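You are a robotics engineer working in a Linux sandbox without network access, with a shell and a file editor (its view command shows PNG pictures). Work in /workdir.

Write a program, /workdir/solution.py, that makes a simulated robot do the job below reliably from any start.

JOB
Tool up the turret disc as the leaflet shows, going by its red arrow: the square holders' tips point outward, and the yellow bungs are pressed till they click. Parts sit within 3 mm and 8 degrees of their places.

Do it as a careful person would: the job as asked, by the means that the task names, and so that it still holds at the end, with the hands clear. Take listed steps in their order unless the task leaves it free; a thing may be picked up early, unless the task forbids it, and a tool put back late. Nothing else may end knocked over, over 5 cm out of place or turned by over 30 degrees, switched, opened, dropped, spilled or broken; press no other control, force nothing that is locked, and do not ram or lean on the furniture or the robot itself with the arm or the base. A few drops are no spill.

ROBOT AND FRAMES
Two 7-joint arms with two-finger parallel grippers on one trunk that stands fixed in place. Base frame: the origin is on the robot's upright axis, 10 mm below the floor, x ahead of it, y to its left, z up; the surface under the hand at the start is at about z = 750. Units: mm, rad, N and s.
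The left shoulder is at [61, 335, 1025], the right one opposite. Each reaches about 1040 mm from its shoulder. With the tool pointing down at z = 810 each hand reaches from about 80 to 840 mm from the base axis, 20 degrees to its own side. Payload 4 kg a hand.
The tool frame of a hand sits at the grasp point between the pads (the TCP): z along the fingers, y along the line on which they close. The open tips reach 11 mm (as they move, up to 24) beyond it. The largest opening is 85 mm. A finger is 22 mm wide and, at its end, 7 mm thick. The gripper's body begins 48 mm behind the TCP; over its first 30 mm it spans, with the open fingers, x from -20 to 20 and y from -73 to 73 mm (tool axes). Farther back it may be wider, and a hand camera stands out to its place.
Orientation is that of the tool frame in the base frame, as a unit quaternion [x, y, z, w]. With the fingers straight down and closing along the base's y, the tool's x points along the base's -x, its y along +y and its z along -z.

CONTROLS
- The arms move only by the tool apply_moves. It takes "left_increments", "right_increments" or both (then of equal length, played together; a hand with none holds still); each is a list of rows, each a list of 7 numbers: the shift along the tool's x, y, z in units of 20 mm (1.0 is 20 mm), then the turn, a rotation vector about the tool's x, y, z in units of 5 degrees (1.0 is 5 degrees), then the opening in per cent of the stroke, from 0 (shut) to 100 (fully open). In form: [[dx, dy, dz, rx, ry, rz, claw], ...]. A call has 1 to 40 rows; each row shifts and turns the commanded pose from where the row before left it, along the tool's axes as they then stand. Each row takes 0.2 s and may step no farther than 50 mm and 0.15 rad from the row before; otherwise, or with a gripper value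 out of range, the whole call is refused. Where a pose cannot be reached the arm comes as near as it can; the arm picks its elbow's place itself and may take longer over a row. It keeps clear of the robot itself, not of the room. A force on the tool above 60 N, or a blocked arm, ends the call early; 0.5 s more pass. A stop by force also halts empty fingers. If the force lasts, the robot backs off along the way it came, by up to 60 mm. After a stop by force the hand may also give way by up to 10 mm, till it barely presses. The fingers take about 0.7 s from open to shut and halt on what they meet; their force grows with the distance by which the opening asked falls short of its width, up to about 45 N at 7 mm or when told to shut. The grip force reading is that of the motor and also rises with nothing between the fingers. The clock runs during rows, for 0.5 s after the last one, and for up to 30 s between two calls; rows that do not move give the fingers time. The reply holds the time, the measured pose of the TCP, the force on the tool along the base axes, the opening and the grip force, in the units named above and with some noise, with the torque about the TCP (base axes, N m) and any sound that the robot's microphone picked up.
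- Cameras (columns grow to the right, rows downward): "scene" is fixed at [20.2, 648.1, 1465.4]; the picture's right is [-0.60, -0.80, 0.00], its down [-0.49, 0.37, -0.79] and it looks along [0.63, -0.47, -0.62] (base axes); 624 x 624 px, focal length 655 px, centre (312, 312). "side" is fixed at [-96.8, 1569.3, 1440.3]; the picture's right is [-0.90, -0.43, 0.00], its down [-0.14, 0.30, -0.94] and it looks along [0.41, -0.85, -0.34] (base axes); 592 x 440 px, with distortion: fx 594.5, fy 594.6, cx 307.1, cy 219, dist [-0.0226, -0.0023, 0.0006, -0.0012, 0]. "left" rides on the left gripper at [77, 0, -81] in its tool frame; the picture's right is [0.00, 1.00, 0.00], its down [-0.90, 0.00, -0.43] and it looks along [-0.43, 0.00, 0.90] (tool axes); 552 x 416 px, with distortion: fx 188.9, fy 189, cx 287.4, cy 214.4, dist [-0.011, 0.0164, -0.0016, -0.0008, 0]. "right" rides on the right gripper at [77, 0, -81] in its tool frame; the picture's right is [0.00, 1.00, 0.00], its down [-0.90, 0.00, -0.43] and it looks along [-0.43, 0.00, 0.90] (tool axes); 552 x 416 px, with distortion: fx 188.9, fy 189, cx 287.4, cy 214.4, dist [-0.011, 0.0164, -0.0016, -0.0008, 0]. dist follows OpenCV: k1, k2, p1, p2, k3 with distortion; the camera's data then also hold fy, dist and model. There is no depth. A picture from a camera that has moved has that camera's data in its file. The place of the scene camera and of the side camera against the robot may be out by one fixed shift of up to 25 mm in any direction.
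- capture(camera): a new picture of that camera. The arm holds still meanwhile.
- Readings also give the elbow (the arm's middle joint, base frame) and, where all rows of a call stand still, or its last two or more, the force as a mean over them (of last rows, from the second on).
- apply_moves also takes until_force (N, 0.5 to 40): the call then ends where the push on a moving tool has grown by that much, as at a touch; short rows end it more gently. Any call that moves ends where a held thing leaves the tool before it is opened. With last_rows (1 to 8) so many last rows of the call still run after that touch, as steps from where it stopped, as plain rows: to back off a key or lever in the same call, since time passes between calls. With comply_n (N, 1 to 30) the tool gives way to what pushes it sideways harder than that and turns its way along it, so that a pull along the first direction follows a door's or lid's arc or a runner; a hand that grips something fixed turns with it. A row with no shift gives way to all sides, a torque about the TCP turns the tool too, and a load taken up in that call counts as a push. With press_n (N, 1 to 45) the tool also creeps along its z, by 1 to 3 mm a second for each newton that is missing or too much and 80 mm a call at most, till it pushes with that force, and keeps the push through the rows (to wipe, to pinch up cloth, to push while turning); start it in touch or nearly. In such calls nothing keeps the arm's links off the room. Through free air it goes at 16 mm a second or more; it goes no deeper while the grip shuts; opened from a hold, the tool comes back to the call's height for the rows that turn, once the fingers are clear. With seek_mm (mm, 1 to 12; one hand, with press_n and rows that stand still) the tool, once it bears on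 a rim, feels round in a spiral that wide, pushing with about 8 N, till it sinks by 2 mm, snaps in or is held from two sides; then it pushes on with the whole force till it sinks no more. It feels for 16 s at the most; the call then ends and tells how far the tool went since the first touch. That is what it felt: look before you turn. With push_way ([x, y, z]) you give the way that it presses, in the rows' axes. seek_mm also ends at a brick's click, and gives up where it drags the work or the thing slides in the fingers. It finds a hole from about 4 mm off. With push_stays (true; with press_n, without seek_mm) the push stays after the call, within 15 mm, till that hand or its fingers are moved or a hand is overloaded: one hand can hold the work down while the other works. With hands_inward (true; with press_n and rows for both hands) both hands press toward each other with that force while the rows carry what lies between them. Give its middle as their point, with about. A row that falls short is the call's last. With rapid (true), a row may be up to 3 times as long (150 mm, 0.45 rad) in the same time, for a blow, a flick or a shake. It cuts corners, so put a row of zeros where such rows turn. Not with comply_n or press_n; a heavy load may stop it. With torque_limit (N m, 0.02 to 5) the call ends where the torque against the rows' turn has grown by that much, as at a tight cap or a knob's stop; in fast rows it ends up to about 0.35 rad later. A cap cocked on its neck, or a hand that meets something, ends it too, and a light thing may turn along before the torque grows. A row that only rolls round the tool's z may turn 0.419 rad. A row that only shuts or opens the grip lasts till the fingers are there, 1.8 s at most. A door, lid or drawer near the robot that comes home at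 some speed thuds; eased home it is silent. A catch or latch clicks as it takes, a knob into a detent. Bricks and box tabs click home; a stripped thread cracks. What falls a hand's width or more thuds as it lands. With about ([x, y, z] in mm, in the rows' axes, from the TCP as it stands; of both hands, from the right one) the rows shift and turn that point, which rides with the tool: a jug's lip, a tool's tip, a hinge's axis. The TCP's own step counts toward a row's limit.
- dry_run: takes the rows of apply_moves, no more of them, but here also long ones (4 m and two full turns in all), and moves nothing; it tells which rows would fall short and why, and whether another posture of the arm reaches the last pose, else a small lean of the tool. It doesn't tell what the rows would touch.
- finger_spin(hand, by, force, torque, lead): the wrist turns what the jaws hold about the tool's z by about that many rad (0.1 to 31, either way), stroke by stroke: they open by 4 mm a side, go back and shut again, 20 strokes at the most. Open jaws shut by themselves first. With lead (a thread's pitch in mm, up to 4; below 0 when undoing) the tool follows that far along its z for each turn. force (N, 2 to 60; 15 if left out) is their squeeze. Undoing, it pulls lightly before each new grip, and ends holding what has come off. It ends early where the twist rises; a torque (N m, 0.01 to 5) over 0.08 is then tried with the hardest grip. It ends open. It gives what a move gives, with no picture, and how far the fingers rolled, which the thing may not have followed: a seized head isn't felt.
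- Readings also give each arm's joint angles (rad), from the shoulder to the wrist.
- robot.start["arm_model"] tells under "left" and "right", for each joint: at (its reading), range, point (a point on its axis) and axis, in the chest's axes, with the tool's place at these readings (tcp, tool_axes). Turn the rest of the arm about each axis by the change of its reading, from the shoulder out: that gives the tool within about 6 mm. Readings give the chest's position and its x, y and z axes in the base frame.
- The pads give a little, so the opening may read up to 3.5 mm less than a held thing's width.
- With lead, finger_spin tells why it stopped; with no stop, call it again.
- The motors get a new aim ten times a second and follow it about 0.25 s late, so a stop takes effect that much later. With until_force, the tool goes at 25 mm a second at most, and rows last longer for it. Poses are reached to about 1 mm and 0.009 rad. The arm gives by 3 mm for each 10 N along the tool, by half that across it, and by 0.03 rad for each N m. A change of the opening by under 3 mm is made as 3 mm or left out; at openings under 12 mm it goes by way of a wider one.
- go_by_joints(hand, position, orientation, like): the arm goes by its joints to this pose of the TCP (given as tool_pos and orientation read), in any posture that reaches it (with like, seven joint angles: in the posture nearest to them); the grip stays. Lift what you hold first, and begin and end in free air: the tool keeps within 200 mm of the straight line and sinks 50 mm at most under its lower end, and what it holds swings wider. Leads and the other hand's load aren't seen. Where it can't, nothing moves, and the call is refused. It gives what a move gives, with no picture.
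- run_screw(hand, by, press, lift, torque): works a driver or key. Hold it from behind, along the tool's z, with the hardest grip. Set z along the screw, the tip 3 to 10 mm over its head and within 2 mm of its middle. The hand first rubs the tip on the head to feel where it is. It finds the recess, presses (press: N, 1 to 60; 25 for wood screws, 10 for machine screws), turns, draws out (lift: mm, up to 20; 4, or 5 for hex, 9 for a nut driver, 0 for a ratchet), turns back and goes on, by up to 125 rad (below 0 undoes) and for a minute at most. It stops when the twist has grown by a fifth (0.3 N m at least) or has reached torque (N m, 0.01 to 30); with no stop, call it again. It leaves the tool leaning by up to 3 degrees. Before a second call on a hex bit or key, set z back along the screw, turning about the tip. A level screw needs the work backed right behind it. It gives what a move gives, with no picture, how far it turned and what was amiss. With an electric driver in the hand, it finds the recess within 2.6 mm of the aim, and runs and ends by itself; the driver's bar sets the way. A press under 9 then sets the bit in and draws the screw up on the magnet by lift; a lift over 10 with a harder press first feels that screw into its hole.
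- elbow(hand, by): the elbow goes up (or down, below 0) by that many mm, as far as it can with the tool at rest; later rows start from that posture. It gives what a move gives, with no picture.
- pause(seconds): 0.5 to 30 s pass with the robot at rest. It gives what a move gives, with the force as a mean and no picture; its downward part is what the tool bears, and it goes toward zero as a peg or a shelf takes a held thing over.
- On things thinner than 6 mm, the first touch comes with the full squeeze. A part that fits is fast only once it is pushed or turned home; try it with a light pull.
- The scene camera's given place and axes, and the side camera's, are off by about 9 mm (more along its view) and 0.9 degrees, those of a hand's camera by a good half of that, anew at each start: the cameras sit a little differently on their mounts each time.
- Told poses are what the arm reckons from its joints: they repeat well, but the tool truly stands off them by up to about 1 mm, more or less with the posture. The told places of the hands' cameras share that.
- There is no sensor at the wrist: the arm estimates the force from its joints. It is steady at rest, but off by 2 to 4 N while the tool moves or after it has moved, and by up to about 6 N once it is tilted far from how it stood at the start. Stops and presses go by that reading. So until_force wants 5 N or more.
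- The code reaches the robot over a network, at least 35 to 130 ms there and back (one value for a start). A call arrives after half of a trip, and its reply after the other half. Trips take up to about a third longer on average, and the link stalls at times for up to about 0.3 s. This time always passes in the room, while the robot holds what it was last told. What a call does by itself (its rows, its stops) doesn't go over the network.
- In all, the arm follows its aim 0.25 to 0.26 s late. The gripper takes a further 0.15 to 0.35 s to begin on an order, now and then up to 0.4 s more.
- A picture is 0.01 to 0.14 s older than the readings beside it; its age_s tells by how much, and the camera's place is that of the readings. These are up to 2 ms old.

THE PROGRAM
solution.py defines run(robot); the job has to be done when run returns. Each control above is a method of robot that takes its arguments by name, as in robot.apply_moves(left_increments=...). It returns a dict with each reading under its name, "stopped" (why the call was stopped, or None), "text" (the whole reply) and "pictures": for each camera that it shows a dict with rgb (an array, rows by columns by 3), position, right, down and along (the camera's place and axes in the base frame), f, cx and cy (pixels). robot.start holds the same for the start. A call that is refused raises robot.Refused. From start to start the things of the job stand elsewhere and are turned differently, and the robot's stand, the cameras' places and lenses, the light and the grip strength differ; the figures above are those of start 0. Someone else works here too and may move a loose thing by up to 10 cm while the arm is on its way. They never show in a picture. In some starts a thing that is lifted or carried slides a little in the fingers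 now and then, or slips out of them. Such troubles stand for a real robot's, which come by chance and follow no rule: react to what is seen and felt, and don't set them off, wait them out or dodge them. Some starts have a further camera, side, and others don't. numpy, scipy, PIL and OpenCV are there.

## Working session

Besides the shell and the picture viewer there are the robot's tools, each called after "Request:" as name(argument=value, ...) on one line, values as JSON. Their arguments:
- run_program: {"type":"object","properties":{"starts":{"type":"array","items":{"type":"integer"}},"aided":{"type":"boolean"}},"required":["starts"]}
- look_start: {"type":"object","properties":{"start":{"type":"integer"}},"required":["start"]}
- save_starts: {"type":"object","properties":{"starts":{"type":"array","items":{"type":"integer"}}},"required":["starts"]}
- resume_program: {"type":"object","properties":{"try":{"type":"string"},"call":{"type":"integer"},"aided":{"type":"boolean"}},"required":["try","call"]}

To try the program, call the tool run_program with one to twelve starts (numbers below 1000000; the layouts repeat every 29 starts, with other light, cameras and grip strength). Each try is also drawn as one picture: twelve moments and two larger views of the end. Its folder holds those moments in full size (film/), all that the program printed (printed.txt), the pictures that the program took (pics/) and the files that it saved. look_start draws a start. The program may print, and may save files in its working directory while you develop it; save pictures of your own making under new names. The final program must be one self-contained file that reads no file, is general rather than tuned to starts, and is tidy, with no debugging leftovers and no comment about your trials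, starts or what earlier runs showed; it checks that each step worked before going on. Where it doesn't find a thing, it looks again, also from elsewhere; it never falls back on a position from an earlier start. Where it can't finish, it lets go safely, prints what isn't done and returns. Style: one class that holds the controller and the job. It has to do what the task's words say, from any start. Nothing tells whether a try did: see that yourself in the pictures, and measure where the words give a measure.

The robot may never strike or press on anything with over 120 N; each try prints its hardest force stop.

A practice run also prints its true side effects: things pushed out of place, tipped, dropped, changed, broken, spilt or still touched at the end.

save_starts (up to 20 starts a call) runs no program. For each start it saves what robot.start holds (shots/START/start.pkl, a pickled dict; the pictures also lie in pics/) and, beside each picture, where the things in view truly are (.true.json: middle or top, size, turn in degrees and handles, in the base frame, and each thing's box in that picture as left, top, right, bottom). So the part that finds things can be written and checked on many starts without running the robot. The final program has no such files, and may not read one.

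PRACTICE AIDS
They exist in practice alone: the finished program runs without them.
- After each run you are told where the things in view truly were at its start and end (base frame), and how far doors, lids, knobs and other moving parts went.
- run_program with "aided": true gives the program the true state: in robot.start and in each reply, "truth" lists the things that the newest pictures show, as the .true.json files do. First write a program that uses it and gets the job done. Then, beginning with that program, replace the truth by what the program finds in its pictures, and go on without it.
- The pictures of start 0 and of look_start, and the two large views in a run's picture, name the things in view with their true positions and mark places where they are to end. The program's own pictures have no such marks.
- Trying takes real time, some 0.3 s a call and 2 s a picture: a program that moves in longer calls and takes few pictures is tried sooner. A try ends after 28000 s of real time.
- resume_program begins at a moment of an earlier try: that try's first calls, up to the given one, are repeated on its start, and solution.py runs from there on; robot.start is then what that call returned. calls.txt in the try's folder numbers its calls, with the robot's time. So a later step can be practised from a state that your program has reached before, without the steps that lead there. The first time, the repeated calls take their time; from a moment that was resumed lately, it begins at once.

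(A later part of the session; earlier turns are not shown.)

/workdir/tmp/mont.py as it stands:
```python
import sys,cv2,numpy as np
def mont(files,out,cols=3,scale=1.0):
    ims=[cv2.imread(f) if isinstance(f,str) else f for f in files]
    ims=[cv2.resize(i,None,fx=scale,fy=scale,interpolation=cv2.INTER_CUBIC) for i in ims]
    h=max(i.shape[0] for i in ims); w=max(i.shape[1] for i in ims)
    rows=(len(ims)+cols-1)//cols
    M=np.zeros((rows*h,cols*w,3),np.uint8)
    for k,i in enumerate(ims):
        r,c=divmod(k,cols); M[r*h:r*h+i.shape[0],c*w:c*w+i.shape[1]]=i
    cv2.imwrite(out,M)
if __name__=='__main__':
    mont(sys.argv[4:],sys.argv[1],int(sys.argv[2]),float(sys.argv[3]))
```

```bash
cd /workdir && cat src/40_things.py src/50_room.py
```

```text
    # -------------------------------------------------------------- the things on the bench

    def screen(self, views, things):
        """Notes in each view how high the given things stand in its sight, and sorts its pixels by colour."""
        for view in views:
            height, width = view.open.shape
            view.cover = np.full((height // 2 + 1, width // 2 + 1), -np.inf, "f")
            for thing in things:
                local = inverse(thing.pose)
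                for piece in SHAPES[thing.kind].pieces:
                    corners = self.project(view, carry(thing.pose, piece.rings.reshape(-1, 3))) / 2
                    low, high = np.clip([corners.min(axis=0), corners.max(axis=0) + 2], 0, view.cover.shape[::-1])
                    if corners.min() < -4000:
                        low, high = (0, 0), view.cover.shape[::-1]
                    cells = lattice(range(int(low[0]), int(high[0])), range(int(low[1]), int(high[1]))).astype(int)
                    eye = view.eye[:3, 3]
                    ends = self.on_plane(view, 2.0 * cells + 0.5, eye[2] - 1)
                    drops = entries([piece], carry(local, eye[None])[0], carry(local, ends))[0]
                    np.maximum.at(view.cover, (cells[:, 1], cells[:, 0]), eye[2] - drops)
            if not hasattr(view, "tints"):
                self.tint(view)
            beyond = np.zeros(view.cover.shape, bool)
            if self.top is not None:
                pixels = 2.0 * lattice(*map(range, view.cover.shape))[:, ::-1]
                beyond = ~self.on_grid(self.top, self.on_plane(view, pixels, self.bench)).reshape(beyond.shape)
            view.shades = view.tints.copy()
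            for colour, blind in (("black", beyond & (view.cover < 0)), ("white", view.cover > 0),
                                  ("steel", beyond | (view.cover > 0))):
                blind = cv2.dilate(np.uint8(blind), np.ones((3, 3), np.uint8)).repeat(2, 0).repeat(2, 1)
                view.shades[blind[:height, :width] > 0, COLOURS.index(colour)] = -1
            view.shades[view.open == 0] = -1

    def on_grid(self, mask, points):
        cells = (carry(inverse(self.chart), points)[..., :2] / CELL).round()
        cells = np.clip(cells, 0, np.array(mask.shape) - 1).astype(int)
        return mask[cells[..., 0], cells[..., 1]]

    def tint(self, view):
        """Rates each pixel from 0 to 100 for each colour."""
        logs = np.log(cv2.GaussianBlur(view.rgb, (0, 0), 0.7) + 6)
        tones = np.dstack([logs[..., 0] - logs[..., 1], logs[..., 2] - logs[..., 1], logs.mean(axis=2)])
        spots = carry(self.disc, lattice(np.arange(-200, 201, 12), np.arange(-500, 501, 12), [-DISC_HEIGHT]))
        pixels = self.project(view, spots)
        bare = self.sample(tones, pixels)[(self.sample(view.open, pixels) > 0)
                                          & (self.sample(np.maximum(view.cover, 0), pixels / 2) < 1)]
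        if len(bare) > 60:
            bare = bare[bare[:, 2] >= np.percentile(bare[:, 2], 30)]
            self.green[view.camera] = np.median(bare[bare[:, 0] <= np.percentile(bare[:, 0], 70)], axis=0)
        grey = np.median(tones[(view.open == 0) & (view.rgb.min(axis=2) > 10)], axis=0)
        red, blue = np.moveaxis(tones[..., :2] - grey[:2], 2, 0)
        green, light = self.green[view.camera][:2] - grey[:2], tones[..., 2] - self.green[view.camera][2]
        along = (red * green[0] + blue * green[1]) / (green @ green)
        across = np.abs(red * green[1] - blue * green[0]) / np.linalg.norm(green)
        hue, saturation = np.arctan2(-0.05 - blue, red + 0.09), np.hypot(-0.05 - blue, red + 0.09)
        dull = ramp(saturation, 0.28, 0.16)
        white = ramp(along, 0.78, 0.42) * dull * ramp(light, -1.1, -0.7)
        shades = [ramp(along, 0.48, 0.76) * ramp(across, 0.16, 0.08) * ramp(light, -0.9, -0.5), white,
                  white, ramp(light, -0.3, -0.85) * np.maximum(dull, ramp(light, -0.9, -1.3)),
                  ramp(light, -0.9, -1.8)]
        shades += [ramp(np.abs(hue - middle), 1.5 * spread, 0.6 * spread) * ramp(saturation, 0.6 * least, 1.4 * least)
                   * ramp(light, -1.6, -1.1) for middle, spread, least in HUES.values()]
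        view.tints = np.int8(100 * np.dstack(shades))

    def shades_at(self, view, points, colours=slice(None)):
        """The view's ratings at these points, and whether it shows them."""
        pixels = np.clip(self.project(view, points) + 0.5, 0, np.array(view.open.shape[::-1]) - 1).astype(np.int32)
        xs, ys = pixels[..., 0], pixels[..., 1]
        shades, free = view.shades[ys, xs, colours], view.cover[ys // 2, xs // 2] < points[..., 2] + 1
        return shades, (shades >= 0) & (free if shades.shape == free.shape else free[..., None])

    def rate(self, kind, poses, views, gap=2.5):
        """How well the views show a thing's outline at each pose, from 0 to 1, and how much of it they see."""
        form = SHAPES[kind]
        cores = carry(poses, form.core[None])[:, 0]
        total, weight, lopsided = np.zeros(len(poses)), np.zeros(len(poses)), np.zeros((len(poses), 3))
        for view in views:
            sights = view.eye[:3, 3] - cores
            ranges = np.linalg.norm(sights, axis=1)
            middles = np.abs(self.project(view, cores) / view.open.shape[::-1] - 0.5).max(axis=1)
            near = np.flatnonzero((ranges < 420 + form.size) & (middles < 0.52 + form.size / 600))
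            if len(near):
                rows = probes(form, (sights[near, None] @ poses[near, :3, :3])[:, 0] + form.core)
                colours = rows[..., 6].astype(int)
                (inner, seen), (outer, open_) = (
                    self.shades_at(view, carry(poses[near], rows[..., :3] + step * rows[..., 3:6]), colours)
                    for step in (-gap, gap))
                counts = (seen & open_) * np.minimum(270 / ranges[near, None], 1.2) ** 2
                steps, seen = (inner - outer) / 100, counts.mean(axis=1)
                mean = (counts * steps).mean(axis=1)
                above = counts * (steps - (mean / np.maximum(seen, 1e-6))[:, None])
                total[near] += mean
                weight[near] += seen
                lopsided[near] += (above[..., None] * rows[..., 3:6]).mean(axis=1)
        return (total - 0.8 * np.linalg.norm(lopsided, axis=1)) / (weight + 0.25), weight

    def climb(self, kind, poses, views, steps, ways=(0, 1, 5), axes=None):
        """Moves each pose to where it rates best. ways picks among the three shifts and the three turns."""
        form = SHAPES[kind]
        moves = np.vstack([np.zeros(6), *(np.eye(6)[list(ways)] * stride for stride in (1, -1, 2.5, -2.5))])
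        for step in steps:
            level = np.where(np.abs(poses[:, 2:3, 0]) < np.abs(poses[:, 2:3, 1]), poses[:, :3, 0], poses[:, :3, 1])
            frames = pose(carry(poses, form.core[None])[:, 0], np.outer(np.arctan2(level[:, 1], level[:, 0]), UP))
            if axes is not None:
                frames[:, :3, :3] = axes
            shifts = pose(step * moves[:, :3], 3 * step / form.size * moves[:, 3:])
            tries = frames[:, None] @ shifts @ (inverse(frames) @ poses)[:, None]
            scores = self.rate(kind, tries.reshape(-1, 4, 4), views, np.clip(step + 1.5, 2, 3 + form.size / 80))[0]
            poses = tries[np.arange(len(poses)), scores.reshape(len(poses), -1).argmax(axis=1)]
        return poses

    def edges_of(self, kind, place, view, span):
        """The points of a thing's outline that find an edge, the edges' pixels and normals, and how many sought one."""
        seen = outline(SHAPES[kind], carry(inverse(place), view.eye[None, :3, 3])[0])
        points = carry(place, seen.points)
        xs, ys = np.clip(self.project(view, points), 0, np.array(view.open.shape[::-1]) - 1).astype(int).T
        free = (view.cover[ys // 2, xs // 2] < points[:, 2] - 1) & (cv2.erode(view.open, None)[ys, xs] > 0)
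        if not free.any():
            return np.zeros((0, 3)), np.zeros((0, 2)), np.zeros((0, 2)), 0
        colours = seen.colours[free, None, None]

        def rate(lines):
            slopes = ndimage.gaussian_filter1d(self.sample(view.rgb, lines), 1.2, axis=1, order=1)
            cells = np.clip(lines + 0.5, 0, np.array(view.open.shape[::-1]) - 1).astype(int)
            own = view.tints[cells[..., 1], cells[..., 0], colours[..., 0]] / 100
            falls = -ndimage.gaussian_filter1d(own, 3.0, axis=1, order=1)
            return 0.45 * np.linalg.norm(slopes, axis=2) * np.clip(0.3 + 8 * falls, 0, 1)

        outward, tangents = seen.outward[free] @ place[:3, :3].T, seen.tangents[free] @ place[:3, :3].T
        found, pixels, across = self.trace(view, points[free], (outward, np.cross(outward, tangents)), span, rate)
        return seen.points[free][found], pixels, across, free.sum()

    def refine(self, kind, place, views, free, axes=np.eye(3)):
        """Fits a thing to the edges in the views. free holds its likely shifts and turns along the axes.

        Returns the thing with its score and with the share of its outline that lies on an edge."""
        frame = pose(carry(place, SHAPES[kind].core[None])[0])
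        frame[:3, :3] = axes
        local, change = inverse(frame) @ place, np.zeros(6)

        def changed(change):
            return frame @ pose(change[:3] * free[:3], change[3:] * free[3:]) @ local

        def gaps(change):
            place = changed(change)
            return np.concatenate([dot(self.project(view, carry(place, points)) - pixels, across)
                                   for view, (points, pixels, across, _) in zip(views, edges)])

        def misses(change):
            off = gaps(change)
            return np.append(off / (1 + (2 * off / span) ** 2) ** 0.25, 0.3 * np.sqrt(len(off) + 40) * change)

        for span in (4, 3, 2, 2):
            edges = [self.edges_of(kind, changed(change), view, span) for view in views]
            change = least_squares(misses, change, max_nfev=8).x
        return Record(kind=kind, pose=changed(change), score=self.rate(kind, changed(change)[None], views)[0][0],
                      match=np.sum(np.abs(gaps(change)) < 1.2) / (sum(edge[3] for edge in edges) + 5))

    def ground(self, points, things):
        """The height of the bench, or of the disc or block, under each point."""
        tops = np.full(points.shape[:-1], self.bench)
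        for thing in things:
            if thing.kind == "disc" or thing.kind in BLOCKS:
                local = inverse(thing.pose)
                sky = carry(thing.pose, SHAPES[thing.kind].core[None])[0] + 1e6 * UP
                drops = entries(SHAPES[thing.kind].pieces, carry(local, sky[None])[0], carry(local, points))
                tops = np.maximum(tops, sky[2] - drops.min(axis=0) * (sky[2] - points[..., 2]))
        return tops

    def layer(self, views, points):
        """The mean ratings of the views at these points for every colour, and which points they show."""
        total, weight = np.zeros((len(points), len(COLOURS))), np.full((len(points), len(COLOURS)), 0.2)
        for view in views:
            ranges = np.linalg.norm(points - view.eye[:3, 3], axis=1)
            near = np.flatnonzero(ranges < 520)
            shades, seen = self.shades_at(view, points[near])
            counts = seen * np.minimum(270 / ranges[near, None], 1.2) ** 2
            total[near] += shades * counts / 100
            weight[near] += counts
        return total / weight, weight[:, 0] > 0.5

    def seeds(self, kind, views, spots):
        """The best first guesses at a thing, given likely spots for each way in which it can rest."""
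        form, guesses = SHAPES[kind], []
        for rest, places in zip(form.rests, spots):
            spins = circle(1 if form.round and abs(rest[2, 2]) > 0.99 else 24) / (2 if kind in BLOCKS else 1)
            if len(places):
                tries = pose(places[:, None], np.outer(spins, UP)) @ rest
                scores = self.rate(kind, tries.reshape(-1, 4, 4), views, 4 + form.size / 80)[0].reshape(len(places), -1)
                guesses += [(scores[k, j], tries[k, j]) for k in range(len(places))
                            for j in np.argsort(-scores[k])[:4 if kind in SQUARES else 1]]
        return [guess for _, guess in sorted(guesses, key=lambda guess: -guess[0])[:24]]

    def rated(self, kind, poses, views, steps):
        if not len(poses):
            return []
        poses = self.climb(kind, np.array(poses), views, steps)
        scores = self.rate(kind, poses, views)[0] * np.where(poses[:, 2, 2] > 0.9, 1, 0.85)
        return [Record(kind=kind, pose=place, score=score, sure=False) for place, score in zip(poses, scores)]

    def candidates(self, kinds, views, known, cells):
        """Likely parts of these kinds on the chosen cells of the bench's grid or in a block, best first."""
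        floor = self.grid[cells]
        floor[:, 2] = self.ground(floor, known)
        layers, found = {}, []
        for kind in kinds:
            form, spots = SHAPES[kind], []
            blur = max(np.ptp(form.pieces[0].rings[..., 0]) / 3, 5) / CELL
            for lift in 6 * np.round(carry(form.rests, form.core[None])[:, 0, 2] / 6):
                if lift not in layers:
                    layers[lift] = self.layer(views, floor + lift * UP)[0]
                blobs = np.zeros(cells.shape)
                blobs[cells] = layers[lift][:, form.pieces[0].colour]
                blobs = ndimage.gaussian_filter(blobs, blur) - ndimage.gaussian_filter(blobs, 2.5 * blur)
                peaks = (blobs * (blobs == ndimage.maximum_filter(blobs, 3)))[cells]
                spots.append(floor[[k for k in np.argsort(-peaks)[:30] if peaks[k] > 0.02]])
            found += self.rated(kind, self.seeds(kind, views, spots) + self.holes(kind, known, cells), views,
                                (3, 2, 2, 1.2, 1, 0.6))
        return sorted(found, key=lambda thing: -thing.score)

    def find_leaflet(self, views):
        spots = lattice(np.arange(-280, -150, 12), np.arange(-240, 241, 60), [-DISC_HEIGHT], [0], [0],
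                        np.arange(-0.5, 0.51, 0.07))
        tries = self.disc @ pose(spots[:, :3], spots[:, 3:])
        tries = tries[np.argsort(-self.rate("leaflet", tries, views, 9)[0])[:20]]
        return max(self.rated("leaflet", tries, views, LONG_CLIMB), key=lambda thing: thing.score)

    def find_blocks(self, views, known):
        """The blocks that together explain the views best."""
        shades, seen = self.layer(views, self.grid[self.top])
        taken = np.zeros(self.top.shape, bool)
        taken[self.top] = seen & (shades[:, 0] < 0.3)
        patches, count = ndimage.label(ndimage.distance_transform_edt(taken) * CELL > 12)
        groups = [self.grid[::2, ::3][patches[::2, ::3] == patch + 1] for patch in range(count)]
        found = []
        for kind in BLOCKS:
            seeds = [seed for spots in groups for seed in self.seeds(kind, views, [spots] * 3)[:2 + len(spots) // 5]]
            found += [thing for thing in self.rated(kind, seeds, views, LONG_CLIMB)
                      if not any(self.overlap(thing, other) for other in known)]
        found.sort(key=lambda thing: -thing.score)
        choices = [self.choose(found, [kind] * 4, 0.2) + [None] for kind in BLOCKS]
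        sets = [[thing for thing in things if thing] for things in product(*choices)]
        for things in sorted(sets, key=lambda things: -sum(thing.score * SHAPES[thing.kind].size for thing in things)):
            if not any(self.overlap(one, other) for one, other in combinations(things, 2)):
                return things

    def holes(self, kind, known, cells):
        """Poses at which a part of this kind may stand in a hole of the blocks or of the disc."""
        feet = []
        for thing in known:
            takes, offsets, foot = BLOCKS.get(thing.kind, ((), (), 0))
            if kind in takes and thing.pose[2, 2] > 0.9:
                feet += [thing.pose @ pose((offset, 0, foot)) for offset in offsets]
        for station in range(1, 9):
            stack = ["station"] + [other for other, number in self.seated if number == station]
            if stack[-1] == SEATS[kind][0]:
                feet.append(self.seat(self.disc, kind, station))
        return [foot @ pose(turn=spin * UP) for foot in feet if self.on_grid(cells, foot[None, :3, 3])[0]
                for spin in circle(1 if SHAPES[kind].round else 12)]

    @staticmethod
    def overlap(one, other):
        """Whether two things would take up the same room."""
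        for first, second in ((one, other), (other, one)):
            points = carry(inverse(second.pose) @ first.pose, SHAPES[first.kind].skin[::7])
            inside = [(points @ piece.normals.T - piece.offsets).max(axis=1) < 3 for piece in SHAPES[second.kind].pieces]
            if np.any(inside, axis=0).mean() > 0.08:
                return True
        return False

    def choose(self, found, wanted, least, known=()):
        """The best candidates that leave each other room, up to the wanted number of each kind."""
        chosen = []
        for thing in found:
            if (thing.score > least and sum(other.kind == thing.kind for other in chosen) < wanted.count(thing.kind)
                    and not any(self.overlap(thing, other) for other in (*chosen, *known))):
                chosen.append(thing)
        return chosen

    def map_bench(self, views):
        """Lays a grid over the bench and marks the cells that lie on it."""
        self.chart, size = self.disc @ pose((-480, -700, -DISC_HEIGHT)), (176, 280)
        self.grid = carry(self.chart, CELL * lattice(*map(range, size), [0])).reshape(*size, 3)
        green = self.layer(views, self.grid.reshape(-1, 3))[0][:, 0].reshape(size) > 0.5
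        self.bare = ndimage.binary_opening(green, iterations=4)
        hull = cv2.convexHull(cv2.findNonZero(np.uint8(self.bare)))
        self.top = ndimage.binary_erosion(cv2.fillConvexPoly(np.zeros(size, np.uint8), hull, 1))

    # -------------------------------------------------------------- moving among the things

    def things(self, but=None):
        return [thing for thing in (*self.fixed, *self.seated.values(), *self.loose) if thing is not but]

    @staticmethod
    def relief_cells(points):
        cells = np.clip((points[..., :2] + (0, 1200)) / 2 + 0.5, 0, (699, 1199)).astype(int)
        return cells[..., 0], cells[..., 1]

    def map_heights(self, but=None):
        """Maps how high the things stand, once for each of the margins."""
        heights = np.full((700, 1200), self.bench, "f")
        points = np.concatenate([carry(thing.pose, SHAPES[thing.kind].skin) for thing in self.things(but)])
        np.maximum.at(heights, self.relief_cells(points), points[:, 2])
        heights = cv2.morphologyEx(heights, cv2.MORPH_CLOSE, np.ones((3, 3), np.uint8))
        self.relief = np.array([cv2.dilate(heights, cv2.getStructuringElement(cv2.MORPH_ELLIPSE, (gap + 1, gap + 1)))
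                                for gap in MARGINS])

    def crowding(self, tools, opening, width):
        """What it costs to lower the hand to these poses, for coming near to things."""
        points, least = hand_skin(opening, width)
        points = carry(tools, points)
        xs, ys = self.relief_cells(points)
        return MARGIN_COSTS[sum((points[..., 2] > self.relief[np.maximum(least, margin), xs, ys] + 1.4).all(axis=-1)
                                for margin in range(len(MARGINS)))]

    def safe_height(self, tools, opening):
        """How high the grasp point has to be to pass over these poses, with what the hand holds."""
        if self.relief is None:
            return -np.inf
        points = hand_skin(opening)[0]
        if self.held:
            points = np.vstack([points, carry(self.held.pose, SHAPES[self.held.kind].skin[::5])])
        points = carry(tools, points)
        floor = np.maximum(self.relief[-1][self.relief_cells(points)], self.bench + 135 * self.stale)
        return np.max(floor + 14 - points[..., 2] + tools[:, None, 2, 3])

    def park(self, hand):
        if self.parked != hand:
            spot = self.arm[hand].shoulder + 400 * bearing(0.7 if hand == "left" else -0.7) - 25 * UP
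            self.cross(hand, self.hold(hand, spot, -UP, 0.0))
            self.parked = hand

    def cross(self, hand, goal, opening=None):
        step = 30.0 if self.held else 45.0
        height = self.safe_height(np.array([self.aim[hand], *self.route(hand, goal, -np.inf, 15.0)]),
                                  max(self.opening[hand], opening or 0, self.width(hand)))
        reply = self.drive(hand, self.route(hand, goal, height, step), opening)
        miss = distance(goal, self.tool(hand))
        if miss > 6 and "left the too" not in reply["text"]: self.say("!cross", hand=hand, miss=miss, stop=reply["stopped"], odd=str([k for k in reply if "leant" in k or "short" in k]))  #D
        self.raise_elbow(hand)
        return miss < 6

    def travel(self, hand, goal, opening=None):
        """Takes the hand over all things to the goal, with the other one out of its way. Tells if it got there."""
        self.park(HANDS[hand == "left"])
        return self.cross(hand, goal, opening)

    def nearest_hand(self, point):
        return min(self.discs, key=lambda hand: np.linalg.norm(point - self.arm[hand].shoulder))

    def look_from(self, hand, goal):
        """A list with the view from this pose, or from as far above it as is safe; empty if it is out of reach."""
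        goal = raised(goal, max(self.safe_height(goal[None], 0) - goal[2, 3], 0))
        goal = self.hold(hand, goal[:3, 3], goal[:3, 2], self.posture(hand, goal).twist)
        if not self.reachable(hand, goal) or goal[2, 2] > -0.5:
            return []
        self.travel(hand, goal, 0)
        return [self.look(hand)]

    def survey(self, pitch=0.0):
        """Leads the cameras along the whole bench and lists what is on it. pitch leans them to one side."""
        stops = [(165 - 225 * (k % 2), y * (1 + abs(pitch) / 2), 150 + 15 * (k % 2))
                 for k, y in enumerate(range(-450, 451, 75), pitch < 0)]
        views, self.stale = [], True
        for spot in sorted(carry(self.disc, np.array(stops)), key=lambda spot: self.nearest_hand(spot) == self.parked):
            hand = self.nearest_hand(spot)
            out = self.outward(hand, spot)
            lean = np.interp(out @ (spot - self.arm[hand].shoulder), (330, 600), (0, 0.35))
            views += (self.look_from(hand, self.hold(hand, spot, lean * out + pitch * np.cross(UP, out) - UP, 0.0))
                      or self.look_from(hand, self.hold(hand, spot + 60 * out, -UP, 0.0)))
        self.take_stock(views)

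    def take_stock(self, views):
        first, seated = not self.fixed, list(self.seated.values())
        self.fixed = [Record(kind="disc", pose=self.disc)]
        self.screen(views, self.fixed + seated)
        self.map_bench(views)
        self.fixed.append(self.find_leaflet(views))
        self.screen(views, self.fixed + seated)
        self.fixed += self.find_blocks(views, self.fixed)
        self.screen(views, self.fixed + seated)
        wanted = [kind for kind, station in STEPS if (kind, station) not in self.seated]
        found = self.candidates(sorted(set(wanted)), views, self.fixed, self.top)
        loose = self.choose(found, wanted, 0.15, seated)
        for part in loose:
            stayed = any(old.sure and old.kind == part.kind and distance(old.pose, part.pose) < 5 for old in self.loose)
            part.sure = part.pose[2, 2] > 0.99 and part.score > 0.33 and (first or stayed)
        self.loose, self.doubts, self.stale = loose, self.choose(found, 3 * [*set(wanted)], 0.1, seated + loose), False
        self.say("survey", views=len(views), fixed=self.fixed, loose=self.loose, wanted=len(wanted))  #D
        self.map_heights()

    def inspect(self, part):
        """Looks at a doubtful part closely from all sides. Keeps it, with its exact pose, only if it is there."""
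        middle = carry(part.pose, SHAPES[part.kind].core[None])[0]
        hand = self.nearest_hand(middle)
        self.map_heights()
        views = [view for lean in ((0.8, 0), (0.2, 0.6), (-0.3, 0), (0.2, -0.6))
                 for view in self.look_from(hand, self.vantage(hand, middle, 175.0, lean))]
        self.loose = [thing for thing in self.loose if thing is not part]
        best = self.recognise(part, views) if views else None
        self.say("inspect", views=len(views), part=part, loose=[best] if best else [], kind=part.kind, score=best and best.score, match=best and best.match, tilt=best and np.degrees(np.arccos(best.pose[2, 2].clip(-1, 1))))  #D
        if best and best.score + best.match > 0.75:
            best.sure = True
            self.loose.append(best)
        return best is not None and best.score + best.match > 0.75

    def recognise(self, part, views):
        """The pose near a part's supposed one that close views bear out best, at rest on a level or leaning."""
        kind, form = part.kind, SHAPES[part.kind]
        near = np.linalg.norm((self.grid - carry(part.pose, form.core[None]))[..., :2], axis=2) < 25 + form.size / 2
        self.screen(views, self.things())
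        guesses = []
        for guess in self.candidates([kind], views, self.fixed, near):
            if all(distance(guess.pose, other) > 6 for other in guesses) and len(guesses) < 5:
                guesses.append(guess.pose)
        guesses = np.array([part.pose, *guesses])
        fits = [self.refine(kind, guess, views, np.array([3, 3, 0.3, 0, 0, 0.2])) for guess in guesses]
        merits = [fit.score + fit.match + 0.12 for fit in fits]
        for guess in self.climb(kind, guesses, views, (4, 3, 3, 2, 3, 2, 2, 1.2, 1.2, 0.8, 0.8), range(6)):
            fits.append(self.refine(kind, guess, views, np.array([3, 3, 3, 0.2, 0.2, 0.2])))
            merits.append(fits[-1].score + fits[-1].match)
        best = fits[np.argmax(merits)]
        if form.round and abs(best.pose[2, 2]) < 0.9999:
            best.pose = best.pose @ pose(turn=np.arctan2(best.pose[2, 1], best.pose[2, 0]) * UP)
        return best
```

```bash
cd /workdir && cat src/60_plan.py src/70_job.py src/90_run.py; cat tmp/logwrap.py tmp/ed.py
```

```text
    # -------------------------------------------------------------- planning

    def strain(self, hand, tools, lift):
        """What these tool poses cost for being awkward; without bound if the arm can't rise from them by lift."""
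        costs = np.full(tools.shape[:-2], np.inf)
        likely = (tools[..., 2, 2] < -0.4) & (np.abs(tools[..., 2, 1]) < 0.3)
        tools = tools[likely]
        now = self.posture(hand, tools)
        cost = (1.4 * np.arccos(np.minimum(-tools[:, 2, 2], 1)) ** 2 + 15 * tools[:, 2, 1] ** 2
                + 0.02 * now.twist ** 2 + 0.15 * ramp(now.reach, WRIST_REACH - 25, WRIST_REACH))
        costs[likely] = np.where(self.reachable(hand, tools) & self.reachable(hand, raised(tools, lift)), cost, np.inf)
        return costs

    @staticmethod
    def alike(kind, place):
        """The poses in which a part looks the same as in this one."""
        return place @ pose(turn=np.outer(circle(24 if SHAPES[kind].round else 1), UP))

    def plan(self, hand, part, goals):
        """The cheapest way for this hand to take the part to one of the goals, or None."""
        holds, starts, best = grasps(part.kind), self.alike(part.kind, part.pose), None
        picks = self.strain(hand, starts @ holds.tools[:, None], 50)
        usable = np.flatnonzero(np.isfinite(picks.min(axis=1)))
        picks, puts = picks[usable], self.strain(hand, goals @ holds.tools[usable, None], 75)
        own = holds.costs[usable] + 0.1 * (hand == self.parked)
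        bounds = own + picks.min(axis=1) + puts.min(axis=1)
        for k in np.argsort(bounds):
            if bounds[k] >= (best.cost if best else np.inf):
                break
            grasp, width = holds.tools[usable[k]], holds.widths[usable[k]]
            for costs, poses in ((puts[k], goals), (picks[k], starts)):
                costs[np.isfinite(costs)] += self.crowding(poses[np.isfinite(costs)] @ grasp, holds.opening, width)
                if np.isinf(costs.min()):
                    break
            cost = own[k] + picks[k].min() + puts[k].min()
            if cost < (best.cost if best else np.inf):
                best = Record(hand=hand, part=part, grasp=grasp, width=width, cost=cost,
                              start=starts[picks[k].argmin()], goal=goals[puts[k].argmin()], goals=goals)
        return best

    @staticmethod
    def seat(disc, kind, station):
        foot = SEATS[kind][2] if kind in SEATS else 0
        return disc @ pose(turn=(station - 1) * np.pi / 4 * UP) @ pose((STATION_RADIUS, 0, foot))

    def elbow_room(self):
        """For each cell of the bench's grid, how far it is from any thing and from the bench's edge."""
        free = self.relief[0][self.relief_cells(self.grid)] < self.bench + 1
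        return CELL * ndimage.distance_transform_edt(free), CELL * ndimage.distance_transform_edt(self.top)

    def clearings(self, hand, part):
        """A few bare spots on the bench at which a part is easy to put down and to take again."""
        room, edge = self.elbow_room()
        own, next_ = (np.linalg.norm((self.grid - self.arm[which].shoulder)[..., :2], axis=2)
                      for which in (hand, self.nearest_hand(self.disc[:3, 3])))
        merit = (np.minimum(room, 100) + np.minimum(edge, 100) - 0.5 * np.maximum(np.abs(own - 500) - 60, 0)
                 - 0.5 * np.maximum(next_ - 680, 0) - 0.05 * np.linalg.norm(self.grid - part.pose[:3, 3], axis=2))
        merit[(np.minimum(room, edge - 20) < SHAPES[part.kind].size / 2 + 12)] = -np.inf
        spots = []
        while len(spots) < 3 and np.isfinite(merit.max()):
            spots.append(self.grid.reshape(-1, 3)[merit.argmax()])
            merit[np.linalg.norm(self.grid - spots[-1], axis=2) < 70] = -np.inf
        return np.reshape(spots, (-1, 3))

    def stages(self, hand, part, rests):
        """The poses in which a part can be put down for a new grip."""
        form = SHAPES[part.kind]
        rests = pose(-carry(rests, form.height / 2 * UP[None])[:, 0] * (1, 1, 0)) @ rests
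        if form.round and rests[0, 2, 2] < 0.99:
            rests = np.concatenate([rests, rests @ pose(turn=np.pi * UP)])
        spots = pose(self.clearings(hand, part)[:, None], np.outer(circle(24), UP))
        return (spots[:, :, None] @ rests).reshape(-1, 4, 4)

    def next_move(self, part, station):
        """The plan that takes a part to its station or, failing that, puts it down nearer to upright."""
        self.map_heights(but=part)
        rests = SHAPES[part.kind].rests
        gains = np.arccos(part.pose[2, 2].clip(-1, 1)) - np.arccos(rests[:, 2, 2])
        lying = np.abs(rests[:, 2, 2]) < 0.99
        options = [None, (rests[:, 2, 2] > 0.99) & (part.kind not in TOOLS), lying & (gains > 0.3), lying]
        plans = []
        for detours, option in enumerate(options):
            if any(plan.cost < 1.5 * detours + 0.5 for plan in plans) or (detours and not option.any()):
                continue
            for hand, disc in self.discs.items():
                goals = (self.stages(hand, part, rests[option]) if detours
                         else self.alike(part.kind, self.seat(disc, part.kind, station)))
                plan = self.plan(hand, part, goals) if len(goals) else None
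                if plan:
                    plan.cost += (0, 1.5, 5, 9)[detours]
                    plan.station = None if detours else station
                    plans.append(plan)
        return min(plans, key=lambda plan: plan.cost, default=None)

    # -------------------------------------------------------------- handling

    def sight(self, kind, place, view, others, free, ways=(), axes=np.eye(3)):
        """Fits a thing near the given place in one view; also farther off, along these ways, if that fits better."""
        self.screen([view], others)
        fit = self.refine(kind, place, [view], np.array(free), axes)
        if ways and fit.match < 0.55:
            place = self.climb(kind, place[None], [view], (3, 2, 2, 1.2, 1.2, 0.6), ways, axes)[0]
            wide = self.refine(kind, place, [view], np.isin(range(6), ways) * np.repeat((3, 0.1), 3), axes)
            if wide.match + wide.score > fit.match + fit.score + 0.2:
                self.say("wide", kind=kind, old=fit.match, new=wide.match)  #D
                return wide
        return fit

    def rise(self, hand, by):
        return self.slide(hand, raised(self.aim[hand], by), 10.0)

    def holding(self, hand):
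        """Whether the part is still between the fingers. If it has gone, it is given time to come to rest."""
        if self.held and self.width(hand) < min(self.held.width - 4, 8):
            self.say("!lost", kind=self.held.kind, width=self.width(hand), z=carry(self.tool(hand) @ self.held.pose, SHAPES[self.held.kind].corners)[:, 2].min() - self.bench)  #D
            self.held, self.stale = None, True
            self.note(self.robot.pause(seconds=4))
        return self.held is not None

    def release(self, hand):
        self.drive(hand, [], grasps(self.held.kind).opening, rest=4)
        self.held = None
        self.rise(hand, 60)

    def pick(self, plan):
        """Looks at the part from just above it, takes it and lifts it. Tells whether the hand has it."""
        hand, part, form = plan.hand, plan.part, SHAPES[plan.part.kind]
        opening, tool = grasps(part.kind).opening, plan.start @ plan.grasp
        gap = carry(part.pose, form.corners)[:, 2].max() + 20 - carry(tool, hand_skin(opening)[0])[:, 2].min()
        self.map_heights()
        part.sure = False
        if not self.travel(hand, raised(tool, gap), opening):
            return False
        spins = not form.round or abs(part.pose[2, 2]) < 0.99
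        error = 0.4 if part.kind in TOOLS else 0.8
        fit = self.sight(part.kind, plan.start, self.look(hand), self.things(part),
                         [error, error, 0, 0, 0, 0.04 * error * spins])
        self.say("sight", kind=part.kind, place=fit.pose, score=fit.score, match=fit.match, shift=(fit.pose - plan.start)[:2, 3], start=plan.start)  #D
        if fit.match < (0.3 if part.kind in TOOLS else 0.45):
            return False
        tool = fit.pose @ plan.grasp
        self.slide(hand, raised(tool, gap - 14))
        if self.slide(hand, tool, 5.0, until_force=12)["stopped"] and (self.tool(hand) - tool)[2, 3] > 3:
            self.say("!blocked", short=(self.tool(hand) - tool)[2, 3])  #D
            self.slide(hand, raised(tool, gap))
            return False
        self.drive(hand, [], 0, rest=4)
        miss = (inverse(self.tool(hand)) @ tool)[:3, 3] * (1, 0, 1)
        self.held = Record(kind=part.kind, pose=pose(miss) @ inverse(plan.grasp), width=plan.width)
        self.say("grip", width=self.width(hand), want=plan.width)  #D
        if not -3.5 < self.width(hand) - plan.width < 2.5:
            self.say("!width", width=self.width(hand), want=plan.width)  #D
            self.release(hand)
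            return False
        self.loose = [thing for thing in self.loose if thing is not part]
        self.map_heights()
        self.rise(hand, np.clip(self.safe_height(tool[None], opening) - tool[2, 3], 15, 45))
        return self.holding(hand)

    def bring(self, plan, height):
        """Carries the part to this height over its goal and looks how it sits between the pads now."""
        hand, held = plan.hand, self.held
        self.travel(hand, raised(plan.goal @ inverse(held.pose), height))
        if not self.holding(hand):
            return None
        view = self.look(hand)
        place = view.tool @ held.pose
        axes = np.column_stack([np.cross(view.tool[:3, 1], place[:3, 2]), view.tool[:3, 1], place[:3, 2]])
        free = [0.3, 0, 2, 0, 0.002, 0] if plan.start[2, 2] > 0.99 else [1, 0, 2, 0, 0.015, 0]
        fit = self.sight(held.kind, place, view, self.things(), free, (0, 2, 4), axes)
        self.say("hold", kind=held.kind, old=held.pose, new=inverse(view.tool) @ fit.pose, score=fit.score, match=fit.match, shift=((fit.pose - place)[:3, 3] @ axes)[::2], turn=turn_of(fit.pose @ inverse(place)) @ axes[:, 1])  #D
        if fit.match > 0.3:
            held.pose = inverse(view.tool) @ fit.pose
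        return view

    def put_down(self, plan):
        """Sets the part on the bench, to be taken again with a better grip."""
        if self.bring(plan, 25):
            tool = plan.goal @ inverse(self.held.pose)
            self.slide(plan.hand, raised(tool, 8), 10.0)
            self.slide(plan.hand, raised(tool, -4), 1.5, until_force=6)
            self.say("down", off=(self.tool(plan.hand) - tool)[:3, 3])  #D
            self.release(plan.hand)
            self.loose.append(Record(kind=plan.part.kind, pose=plan.goal, score=1.0, sure=plan.goal[2, 2] > 0.99))

    def press(self, hand, force, **options):
        """Presses straight down. Tells whether a click was heard."""
        way = (-self.tool(hand)[2, :3]).tolist()
        return "snap" in self.drive(hand, [], rest=8, press_n=force, push_way=way, **options)["text"]

    def insert(self, hand, kind, seat):
        """Lowers the held part into its seat, feeling for the hole if it meets the rim.

        Returns how far it is still short of its seat, and whether it clicked."""
        tool, depth = seat @ inverse(self.held.pose), SEATS[kind][1] - SEATS[kind][2]
        force, clicked = 42 if kind == "bung" else 18, False

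        def short():
            return (self.tool(hand) - tool)[2, 3]

        for spiral in (4, 7):
            self.slide(hand, raised(tool, depth + 6), 10.0)
            if not self.holding(hand):
                break
            clicked = "snap" in self.slide(hand, raised(tool, -5), 3.0, until_force=9)["text"]
            self.say("in", off=(self.tool(hand) - tool)[:3, 3], clicked=clicked)  #D
            if short() > depth - 1.5:
                clicked = self.press(hand, force, seek_mm=spiral)
                self.say("!seek", kind=kind, off=(self.tool(hand) - tool)[:3, 3], clicked=clicked, stop=str(self.state["stopped"])[28:70])  #D
            if short() <= depth - 1.5:
                if not clicked and (kind == "bung" or short() > 2.5):
                    clicked = self.press(hand, force)
                    self.say("press", off=(self.tool(hand) - tool)[:3, 3], clicked=clicked, force=np.array(self.state[hand + "_ft_force"]), stop=str(self.state["stopped"])[28:70])  #D
                break
        return short(), clicked

    def press_home(self, hand, part):
        """Presses on a part's top with the shut fingers. Tells whether a click was heard."""
        top = part.pose[:3, 3] + SHAPES[part.kind].height * UP
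        turns = lattice(circle(12), np.arange(-0.6, 0.61, 0.15))
        tools = (pose(top, np.outer(turns[:, 0], UP)) @ pose(turn=np.outer(np.pi + turns[:, 1], (0, 1, 0)))
                 @ pose(np.outer(PAD * np.sign(turns[:, 1].round(2)), (1, 0, 0)) * -0.7 - tip_reach(0) * UP))
        self.map_heights(but=part)
        costs = self.strain(hand, tools, 30) + self.crowding(tools, 0, 0)
        self.map_heights()
        if np.isinf(costs.min()) or not self.travel(hand, raised(tools[costs.argmin()], 20), 0):
            return False
        clicked = "snap" in self.slide(hand, raised(tools[costs.argmin()], -12), 3.0, until_force=8)["text"]
        clicked = clicked or self.press(hand, 45 if part.kind == "bung" else 25)
        self.say("!top", kind=part.kind, off=(self.tool(hand) - tools[costs.argmin()])[:3, 3], clicked=clicked)  #D
        self.rise(hand, 60)
        return clicked

    def seat_part(self, plan):
        """Takes the held part to its station, and checks that it sits there."""
        hand, kind, station = plan.hand, plan.part.kind, plan.station
        taker, mouth, foot = SEATS[kind]
        view = self.bring(plan, mouth - foot + 36)
        if not view:
            return
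        others = [thing for thing in self.things(self.seated.get((taker, station))) if thing.kind != "disc"]
        place = self.seat(self.discs[hand], taker, station)
        fit = self.sight(taker, place, view, [*others, Record(kind=kind, pose=view.tool @ self.held.pose)],
                         [0.5, 0.5, 0, 0, 0, 0])
        self.say("taker", kind=taker, place=fit.pose, score=fit.score, match=fit.match, shift=(fit.pose - place)[:2, 3])  #D
        seat = pose((fit.pose - place)[:3, 3] * ramp(fit.match, 0.3, 0.8)) @ plan.goal
        short, clicked = self.insert(hand, kind, seat)
        if not self.holding(hand):
            return
        self.release(hand)
        home = clicked if kind == "bung" else short < 3
        for presses in range(3):
            fit = self.sight(kind, seat, self.look(hand), self.things(), [0.4, 0.4, 3, 0, 0, 0.1 * (kind in SQUARES)],
                             () if home else (2,))
            proud = (fit.pose - seat)[2, 3]
            self.say("seated", kind=kind, place=fit.pose, score=fit.score, match=fit.match, shift=(fit.pose - seat)[:3, 3], home=home)  #D
            if home or (fit.match > 0.4 and proud < 1.5 and (kind != "bung" or presses == 2)):
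                self.seated[kind, station] = Record(kind=kind, pose=seat)
                return
            if fit.match < 0.4 or presses == 2:
                break
            home = self.press_home(hand, fit)
        self.stale = True

    # -------------------------------------------------------------- the job

    def sure_parts(self, kind):
        """The loose parts of this kind whose poses are certain, after as much looking as that takes."""
        for pitch in (0.0, 0.5, -0.5, None):
            for part in [] if self.stale else [*self.loose, *self.doubts]:
                wanted = sum(step[0] == kind and step not in self.seated for step in STEPS)
                if part.kind == kind and not part.sure and len(self.found(kind)) < wanted:
                    self.doubts = [other for other in self.doubts if other is not part]
                    self.inspect(part)
            if pitch is None or (not self.stale and len(self.found(kind)) == wanted):
                return self.found(kind)
            self.survey(pitch)

    def found(self, kind):
        return [part for part in self.loose if part.kind == kind and part.sure]

    def do_step(self, kind, station):
        for _ in range(12):
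            moves = [self.next_move(part, station) for part in self.sure_parts(kind)]
            plan = min(filter(None, moves), key=lambda plan: plan.cost, default=None)
            if not plan:
                self.say("!noplan", kind=kind, parts=len(moves))  #D
                return False
            self.say("plan", kind=kind, station=plan.station, hand=plan.hand, cost=plan.cost, tilts=np.degrees(np.arccos([plan.start[2, 2].clip(-1, 1), plan.goal[2, 2].clip(-1, 1), -(plan.start @ plan.grasp)[2, 2].clip(-1, 1), -(plan.goal @ plan.grasp)[2, 2].clip(-1, 1)])), plan=plan)  #D
            if self.pick(plan):
                (self.seat_part if plan.station else self.put_down)(plan)
            self.map_heights()
            if (kind, station) in self.seated:
                return True
        return False

    def work(self):
        first = self.find_disc()
        for hand in (first, HANDS[first == "left"]):
            if np.linalg.norm((self.disc[:3, 3] - self.arm[hand].shoulder)[:2]) < 880 and self.calibrate(hand):
                self.disc = self.discs[first]
        for kind, station in STEPS:
            if SEATS[kind][0] == "station" or (SEATS[kind][0], station) in self.seated:
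                self.do_step(kind, station)
        for hand in HANDS:
            self.park(hand)
        self.say("!end", missing=str([step for step in STEPS if step not in self.seated]))  #D


def run(robot):
    robot = Logged(robot)  #D
    try:  #D
        TurretJob(robot).work()  #D
    finally:  #D
        robot.save()  #D
    return  #D
    TurretJob(robot).work()


class Logged:
    def __init__(self, robot):
        self.inner, self.Refused, self.start, self.log = robot, robot.Refused, robot.start, []
        self.log.append(("start", {}, self.pack(robot.start)))
    def pack(self, reply):
        out = dict(reply)
        out["pictures"] = {c: {k: v for k, v in p.items() if k != "rgb"} for c, p in reply.get("pictures", {}).items()}
        return out
    def __getattr__(self, name):
        def call(**kw):
            try:
                reply = getattr(self.inner, name)(**kw)
            except self.Refused as e:
                self.log.append((name, kw, ("refused", str(e)))); raise
            self.log.append((name, kw, self.pack(reply)))
            return reply
        return call
    def save(self):
        import pickle
        pickle.dump(self.log, open("log.pkl", "wb"))


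def _say(self, tag, **kw):
    import copy, time
    log = getattr(self.robot, "log", None)
    def short(v):
        if isinstance(v, (float, np.floating)): return "%.2f" % v if abs(v) > 0.1 else "%.3f" % v
        if isinstance(v, np.ndarray): return " ".join("%.1f" % x for x in v) if v.ndim == 1 and len(v) < 8 else None
        if isinstance(v, list): return str(len(v))
        if isinstance(v, Record): return None
        return str(v).replace("\n", " | ")
    line = "%s t=%.0f c%d " % (tag, self.state["t"], sum(e[0] != "say" for e in log or [0][:0]) - 1) + " ".join("%s=%s" % (k, short(v)) for k, v in kw.items() if short(v) is not None)
    if log is None:
        print(line); return
    log.append(("say", tag, copy.deepcopy(dict(kw, line=line, world={k: getattr(self, k) for k in ("mount", "disc", "discs", "seated", "fixed", "loose", "doubts", "stale", "held", "parked", "aim", "opening", "green")}, grid=(self.chart, self.top, self.bare) if tag == "survey" else None))))
    with open("notes.txt", "a") as f: f.write(line + "\n")
    if tag[0] == "!": print(line[:150])


TurretJob.say = _say
def sub(f,a,b,n=1):
    f='/workdir/src/'+[x for x in __import__('os').listdir('/workdir/src') if x.startswith(f)][0]
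    s=open(f).read(); assert a in s,(f,a); open(f,'w').write(s.replace(a,b) if n==0 else s.replace(a,b,n))
def method(f,name,new):
    """replace a method (or top-level function) by new text"""
    import re,os
    f='/workdir/src/'+[x for x in os.listdir('/workdir/src') if x.startswith(f)][0]
    s=open(f).read()
    m=re.search(r'^( *)(@\w+\n *)?def %s\(.*\n(?:(?:\1 +.*)?\n)*'%name,s,re.M); assert m,name
    old=m.group(0).rstrip('\n')
    open(f,'w').write(s[:m.start()]+new.strip('\n')+s[m.start()+len(old):] if new else s[:m.start()]+s[m.end():])
```

```bash
cd /workdir && cat tmp/dev.py tmp/s1.py tmp/v3.py; ls runs | tail -30; df -h . | tail -1
```

```text
import glob,sys,pickle,types,numpy as np,cv2,time,re,os,json,copy,importlib.util
sys.path.insert(0,'/workdir/tmp')
from mont import mont
np.set_printoptions(precision=2,suppress=True,linewidth=180)
def load():
    src=''.join(open(f).read() for f in sorted(glob.glob('/workdir/src/*.py')))+open('/workdir/tmp/logwrap.py').read()
    p='/tmp/built%d.py'%os.getpid(); open(p,'w').write(src)
    spec=importlib.util.spec_from_file_location('built',p); m=importlib.util.module_from_spec(spec); spec.loader.exec_module(m); return m
M=load(); R=M.Record
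NAMES={'roughing holder':'red holder','finishing holder':'blue holder','round holder':'round holder','reducing sleeve':'sleeve','coated drill':'drill','countersink':'countersink','reamer':'reamer','station bung':'bung','drill block':'drill block','short nylon block':'short block','long nylon block':'long block','turret leaflet':'leaflet'}
def rgb(f): return cv2.imread(f)[...,::-1]
class Run:
    def __init__(s,name):
        s.d=glob.glob('/workdir/runs/'+name)[0] if not name.startswith('/') else name; s.name=os.path.basename(s.d)
        s.L=pickle.load(open(s.d+'/log.pkl','rb'))
        files=sorted(glob.glob(s.d+'/pics/*.png'),key=lambda f:int(os.path.basename(f).split('_')[0]))
        s.caps=[i for i,e in enumerate(s.L) if e[0]=='capture']
        files=files[len(files)-len(s.caps):]
        s.file=dict(zip(s.caps,files))
    def says(s,*tags): return [(i,e[2]) for i,e in enumerate(s.L) if e[0]=='say' and (not tags or e[1] in tags)]
    def state(s,i):
        st={}
        for e in s.L[:i+1]:
            if e[0] not in('say','capture') and isinstance(e[2],dict): st.update(e[2])
        return st
    def job(s,i):
        """the job as it stood at say-entry i"""
        job=M.TurretJob(types.SimpleNamespace(start=s.L[0][2],Refused=ValueError))
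        job.state.update(s.state(i))
        for j,kw in s.says():
            if j<=i and kw['grid'] is not None:
                job.chart,job.top,job.bare=kw['grid']
        if job.chart is not None: job.grid=M.carry(job.chart,M.CELL*M.lattice(*map(range,job.top.shape),[0])).reshape(*job.top.shape,3)
        vars(job).update(copy.deepcopy(s.L[i][2]['world']))
        return job
    def views(s,job,i,n=1):
        """the last n views before entry i"""
        out=[]; keep=job.state
        for c in [c for c in s.caps if c<i][-n:]:
            cam=s.L[c][1]['camera']; p=dict(s.L[c][2]['pictures'][cam]); p['rgb']=rgb(s.file[c])
            job.state=s.state(c); v=job.view_of(cam,p); v.file=s.file[c]; v.entry=c; v.truth=s.L[c][2].get('truth'); out.append(v)
        job.state=keep
        return out
def truths(tr,kind=None):
    if isinstance(tr,dict): tr=tr.get('things',[t for v in tr.values() for t in (v['things'] if isinstance(v,dict) else v)])
    return [t for t in tr or [] if kind is None or NAMES.get(t['name'])==kind]
def middle(kind,P):
    c=M.SHAPES[kind].corners; m=(c.min(0)+c.max(0))/2
    if kind in M.SQUARES: m=np.array([11.5,0,29])
    return M.carry(P,m[None])[0]
def error(tr,kind,P):
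    e=[(middle(kind,P)-np.array(t['centre']),t) for t in truths(tr,kind)]
    return min(e,key=lambda x:np.linalg.norm(x[0])) if e else (np.full(3,np.nan),{})
def draw(job,v,items,scale=1,centre=None,r=60,colour=(255,0,255),gamma=1,label=None):
    im=np.uint8(255*(v.rgb[...,::-1]/255)**gamma); o=np.zeros(2)
    if centre is not None:
        c=job.project(v,np.array(centre)).round().astype(int); o=c-r
        im=cv2.warpAffine(im,np.float32([[1,0,-o[0]],[0,1,-o[1]]]),(2*r,2*r))
    im=cv2.resize(im,None,fx=scale,fy=scale,interpolation=cv2.INTER_CUBIC)
    for k,P in items:
        e=M.outline(M.SHAPES[k],M.carry(M.inverse(P),v.eye[None,:3,3])[0])
        for p in (job.project(v,M.carry(P,e.points))-o+0.5)*scale-0.5:
            if np.abs(p).max()<5000: cv2.circle(im,(int(round(p[0])),int(round(p[1]))),1 if scale>1.5 else 0,colour,-1)
    if label: cv2.putText(im,label,(3,12),0,0.42,(255,255,255),1)
    return im
from dev import *
for name in sys.argv[1:]:
  for d in sorted(glob.glob('/workdir/runs/'+name)):
    r=Run(d)
    for i,kw in r.says('survey','inspect'):
        tr={}
        for c in [c for c in r.caps if c<i][-kw['views']:]:
            for t in truths(r.L[c][2].get('truth')): tr[t['name'],tuple(t['centre'])]=t
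        out=[]
        for th in kw['loose']+kw.get('fixed',[])[2:]:
            e,t=error(list(tr.values()),th.kind,th.pose); tilt=np.degrees(np.arccos(np.clip(th.pose[2,2],-1,1)))
            if np.linalg.norm(e)>3.5 or (tilt>3 or t.get('tilt',0)>3) and 'block' not in th.kind or th.score<0.35: out.append('%s %.2f e=%s tilt %.0f/%s'%(th.kind[:5],th.score,e.round(),tilt,t.get('tilt')))
        print(r.name[4:],kw['line'][:22],len(kw['loose']),'/',kw.get('wanted'),'; '.join(out))
from dev import *
# views of inspections: run, index list
ims=[]
for a in sys.argv[1:]:
    name,n=a.split(':'); r=Run(name); i,kw=r.says('inspect')[int(n)]; job=r.job(i)
    th=(kw['loose'] or [kw['part']])[0]; vs=r.views(job,i,kw['views']) if kw['views'] else []
    row=[draw(job,v,[(th.kind,th.pose)],2,middle(th.kind,th.pose),95,gamma=0.8,label=a) for v in vs]
    ims+=(row+[np.zeros((10,10,3),np.uint8)]*4)[:4]
mont(ims,'/workdir/tmp/a.png',4,1)
007_start0
007_start7
008_start1
008_start11
008_start2
008_start3
008_start4
008_start6
009_start0
009_start14
009_start15
009_start18
009_start19
009_start23
009_start26
009_start28
009_start7
009_start9
011_start3
011_start4
011_start6
012_start0
012_start1
012_start2
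012_start3
012_start4
012_start6
013_start1
014_start1
015_start1
/dev/vda        252G  2.1G   80G   3% /
```

```bash
cd /workdir && ls runs/015_start1 runs/012_start2; cat runs/015_start1/printed.txt | head -60; tail -60 solution.py
```

```text
runs/012_start2:
calls.txt
film
film.png
log.pkl
notes.txt
pics
printed.txt
solution.py

runs/015_start1:
calls.txt
film
film.png
printed.txt
solution.py
dist 490.3879280732755
toolx [ 0.99251246  0.12212765 -0.00196543]
pc20 [ 0.5 -0.7 -1.9] [ 0.8 -2.5 19.4] [ 0.016  0.016 -0.   ] None 
pc30 [ 0.5 -0.6 -6.5] [-1.9 -3.4 28.1] [ 0.014  0.018 -0.   ] snap 
pc40 [  0.3  -0.1 -10.7] [-0.5 -2.  40. ] [-0.001  0.022 -0.002] None 
import numpy as np
from scipy.spatial.transform import Rotation
def run(robot):
    h='right'; s=robot.start; p0=np.array(s[h+'_tool_pos']); R=Rotation.from_quat(s[h+'_orientation']).as_matrix()
    out=p0-[61,-335,0]; out[2]=0; print('dist',np.linalg.norm(out)); out/=np.linalg.norm(out); up=np.array([0,0,1.]); A=np.array([out,np.cross(up,out),up]); print('toolx',A@R[:,0])
    def go(tag,d,n=1,rest=2,**kw):
        v=R.T@(A.T@np.array(d,float))/20/n
        try: r=robot.apply_moves(**{h+'_increments':[[*v,0,0,0,0]]*n+[[0]*7]*rest},**kw)
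        except robot.Refused as e: print(tag,e); return
        rot=Rotation.from_matrix(Rotation.from_quat(r[h+'_orientation']).as_matrix()@R.T).as_rotvec()
        print(tag,(A@(r[h+'_tool_pos']-p0)).round(1),(A@r[h+'_ft_force']).round(1),(A@rot).round(3),r.get('heard'),str(r['stopped'])[28:70])
    for f in (20,30,40): go('pc%d'%f,(0,0,0),rest=8,press_n=f,comply_n=2)
```

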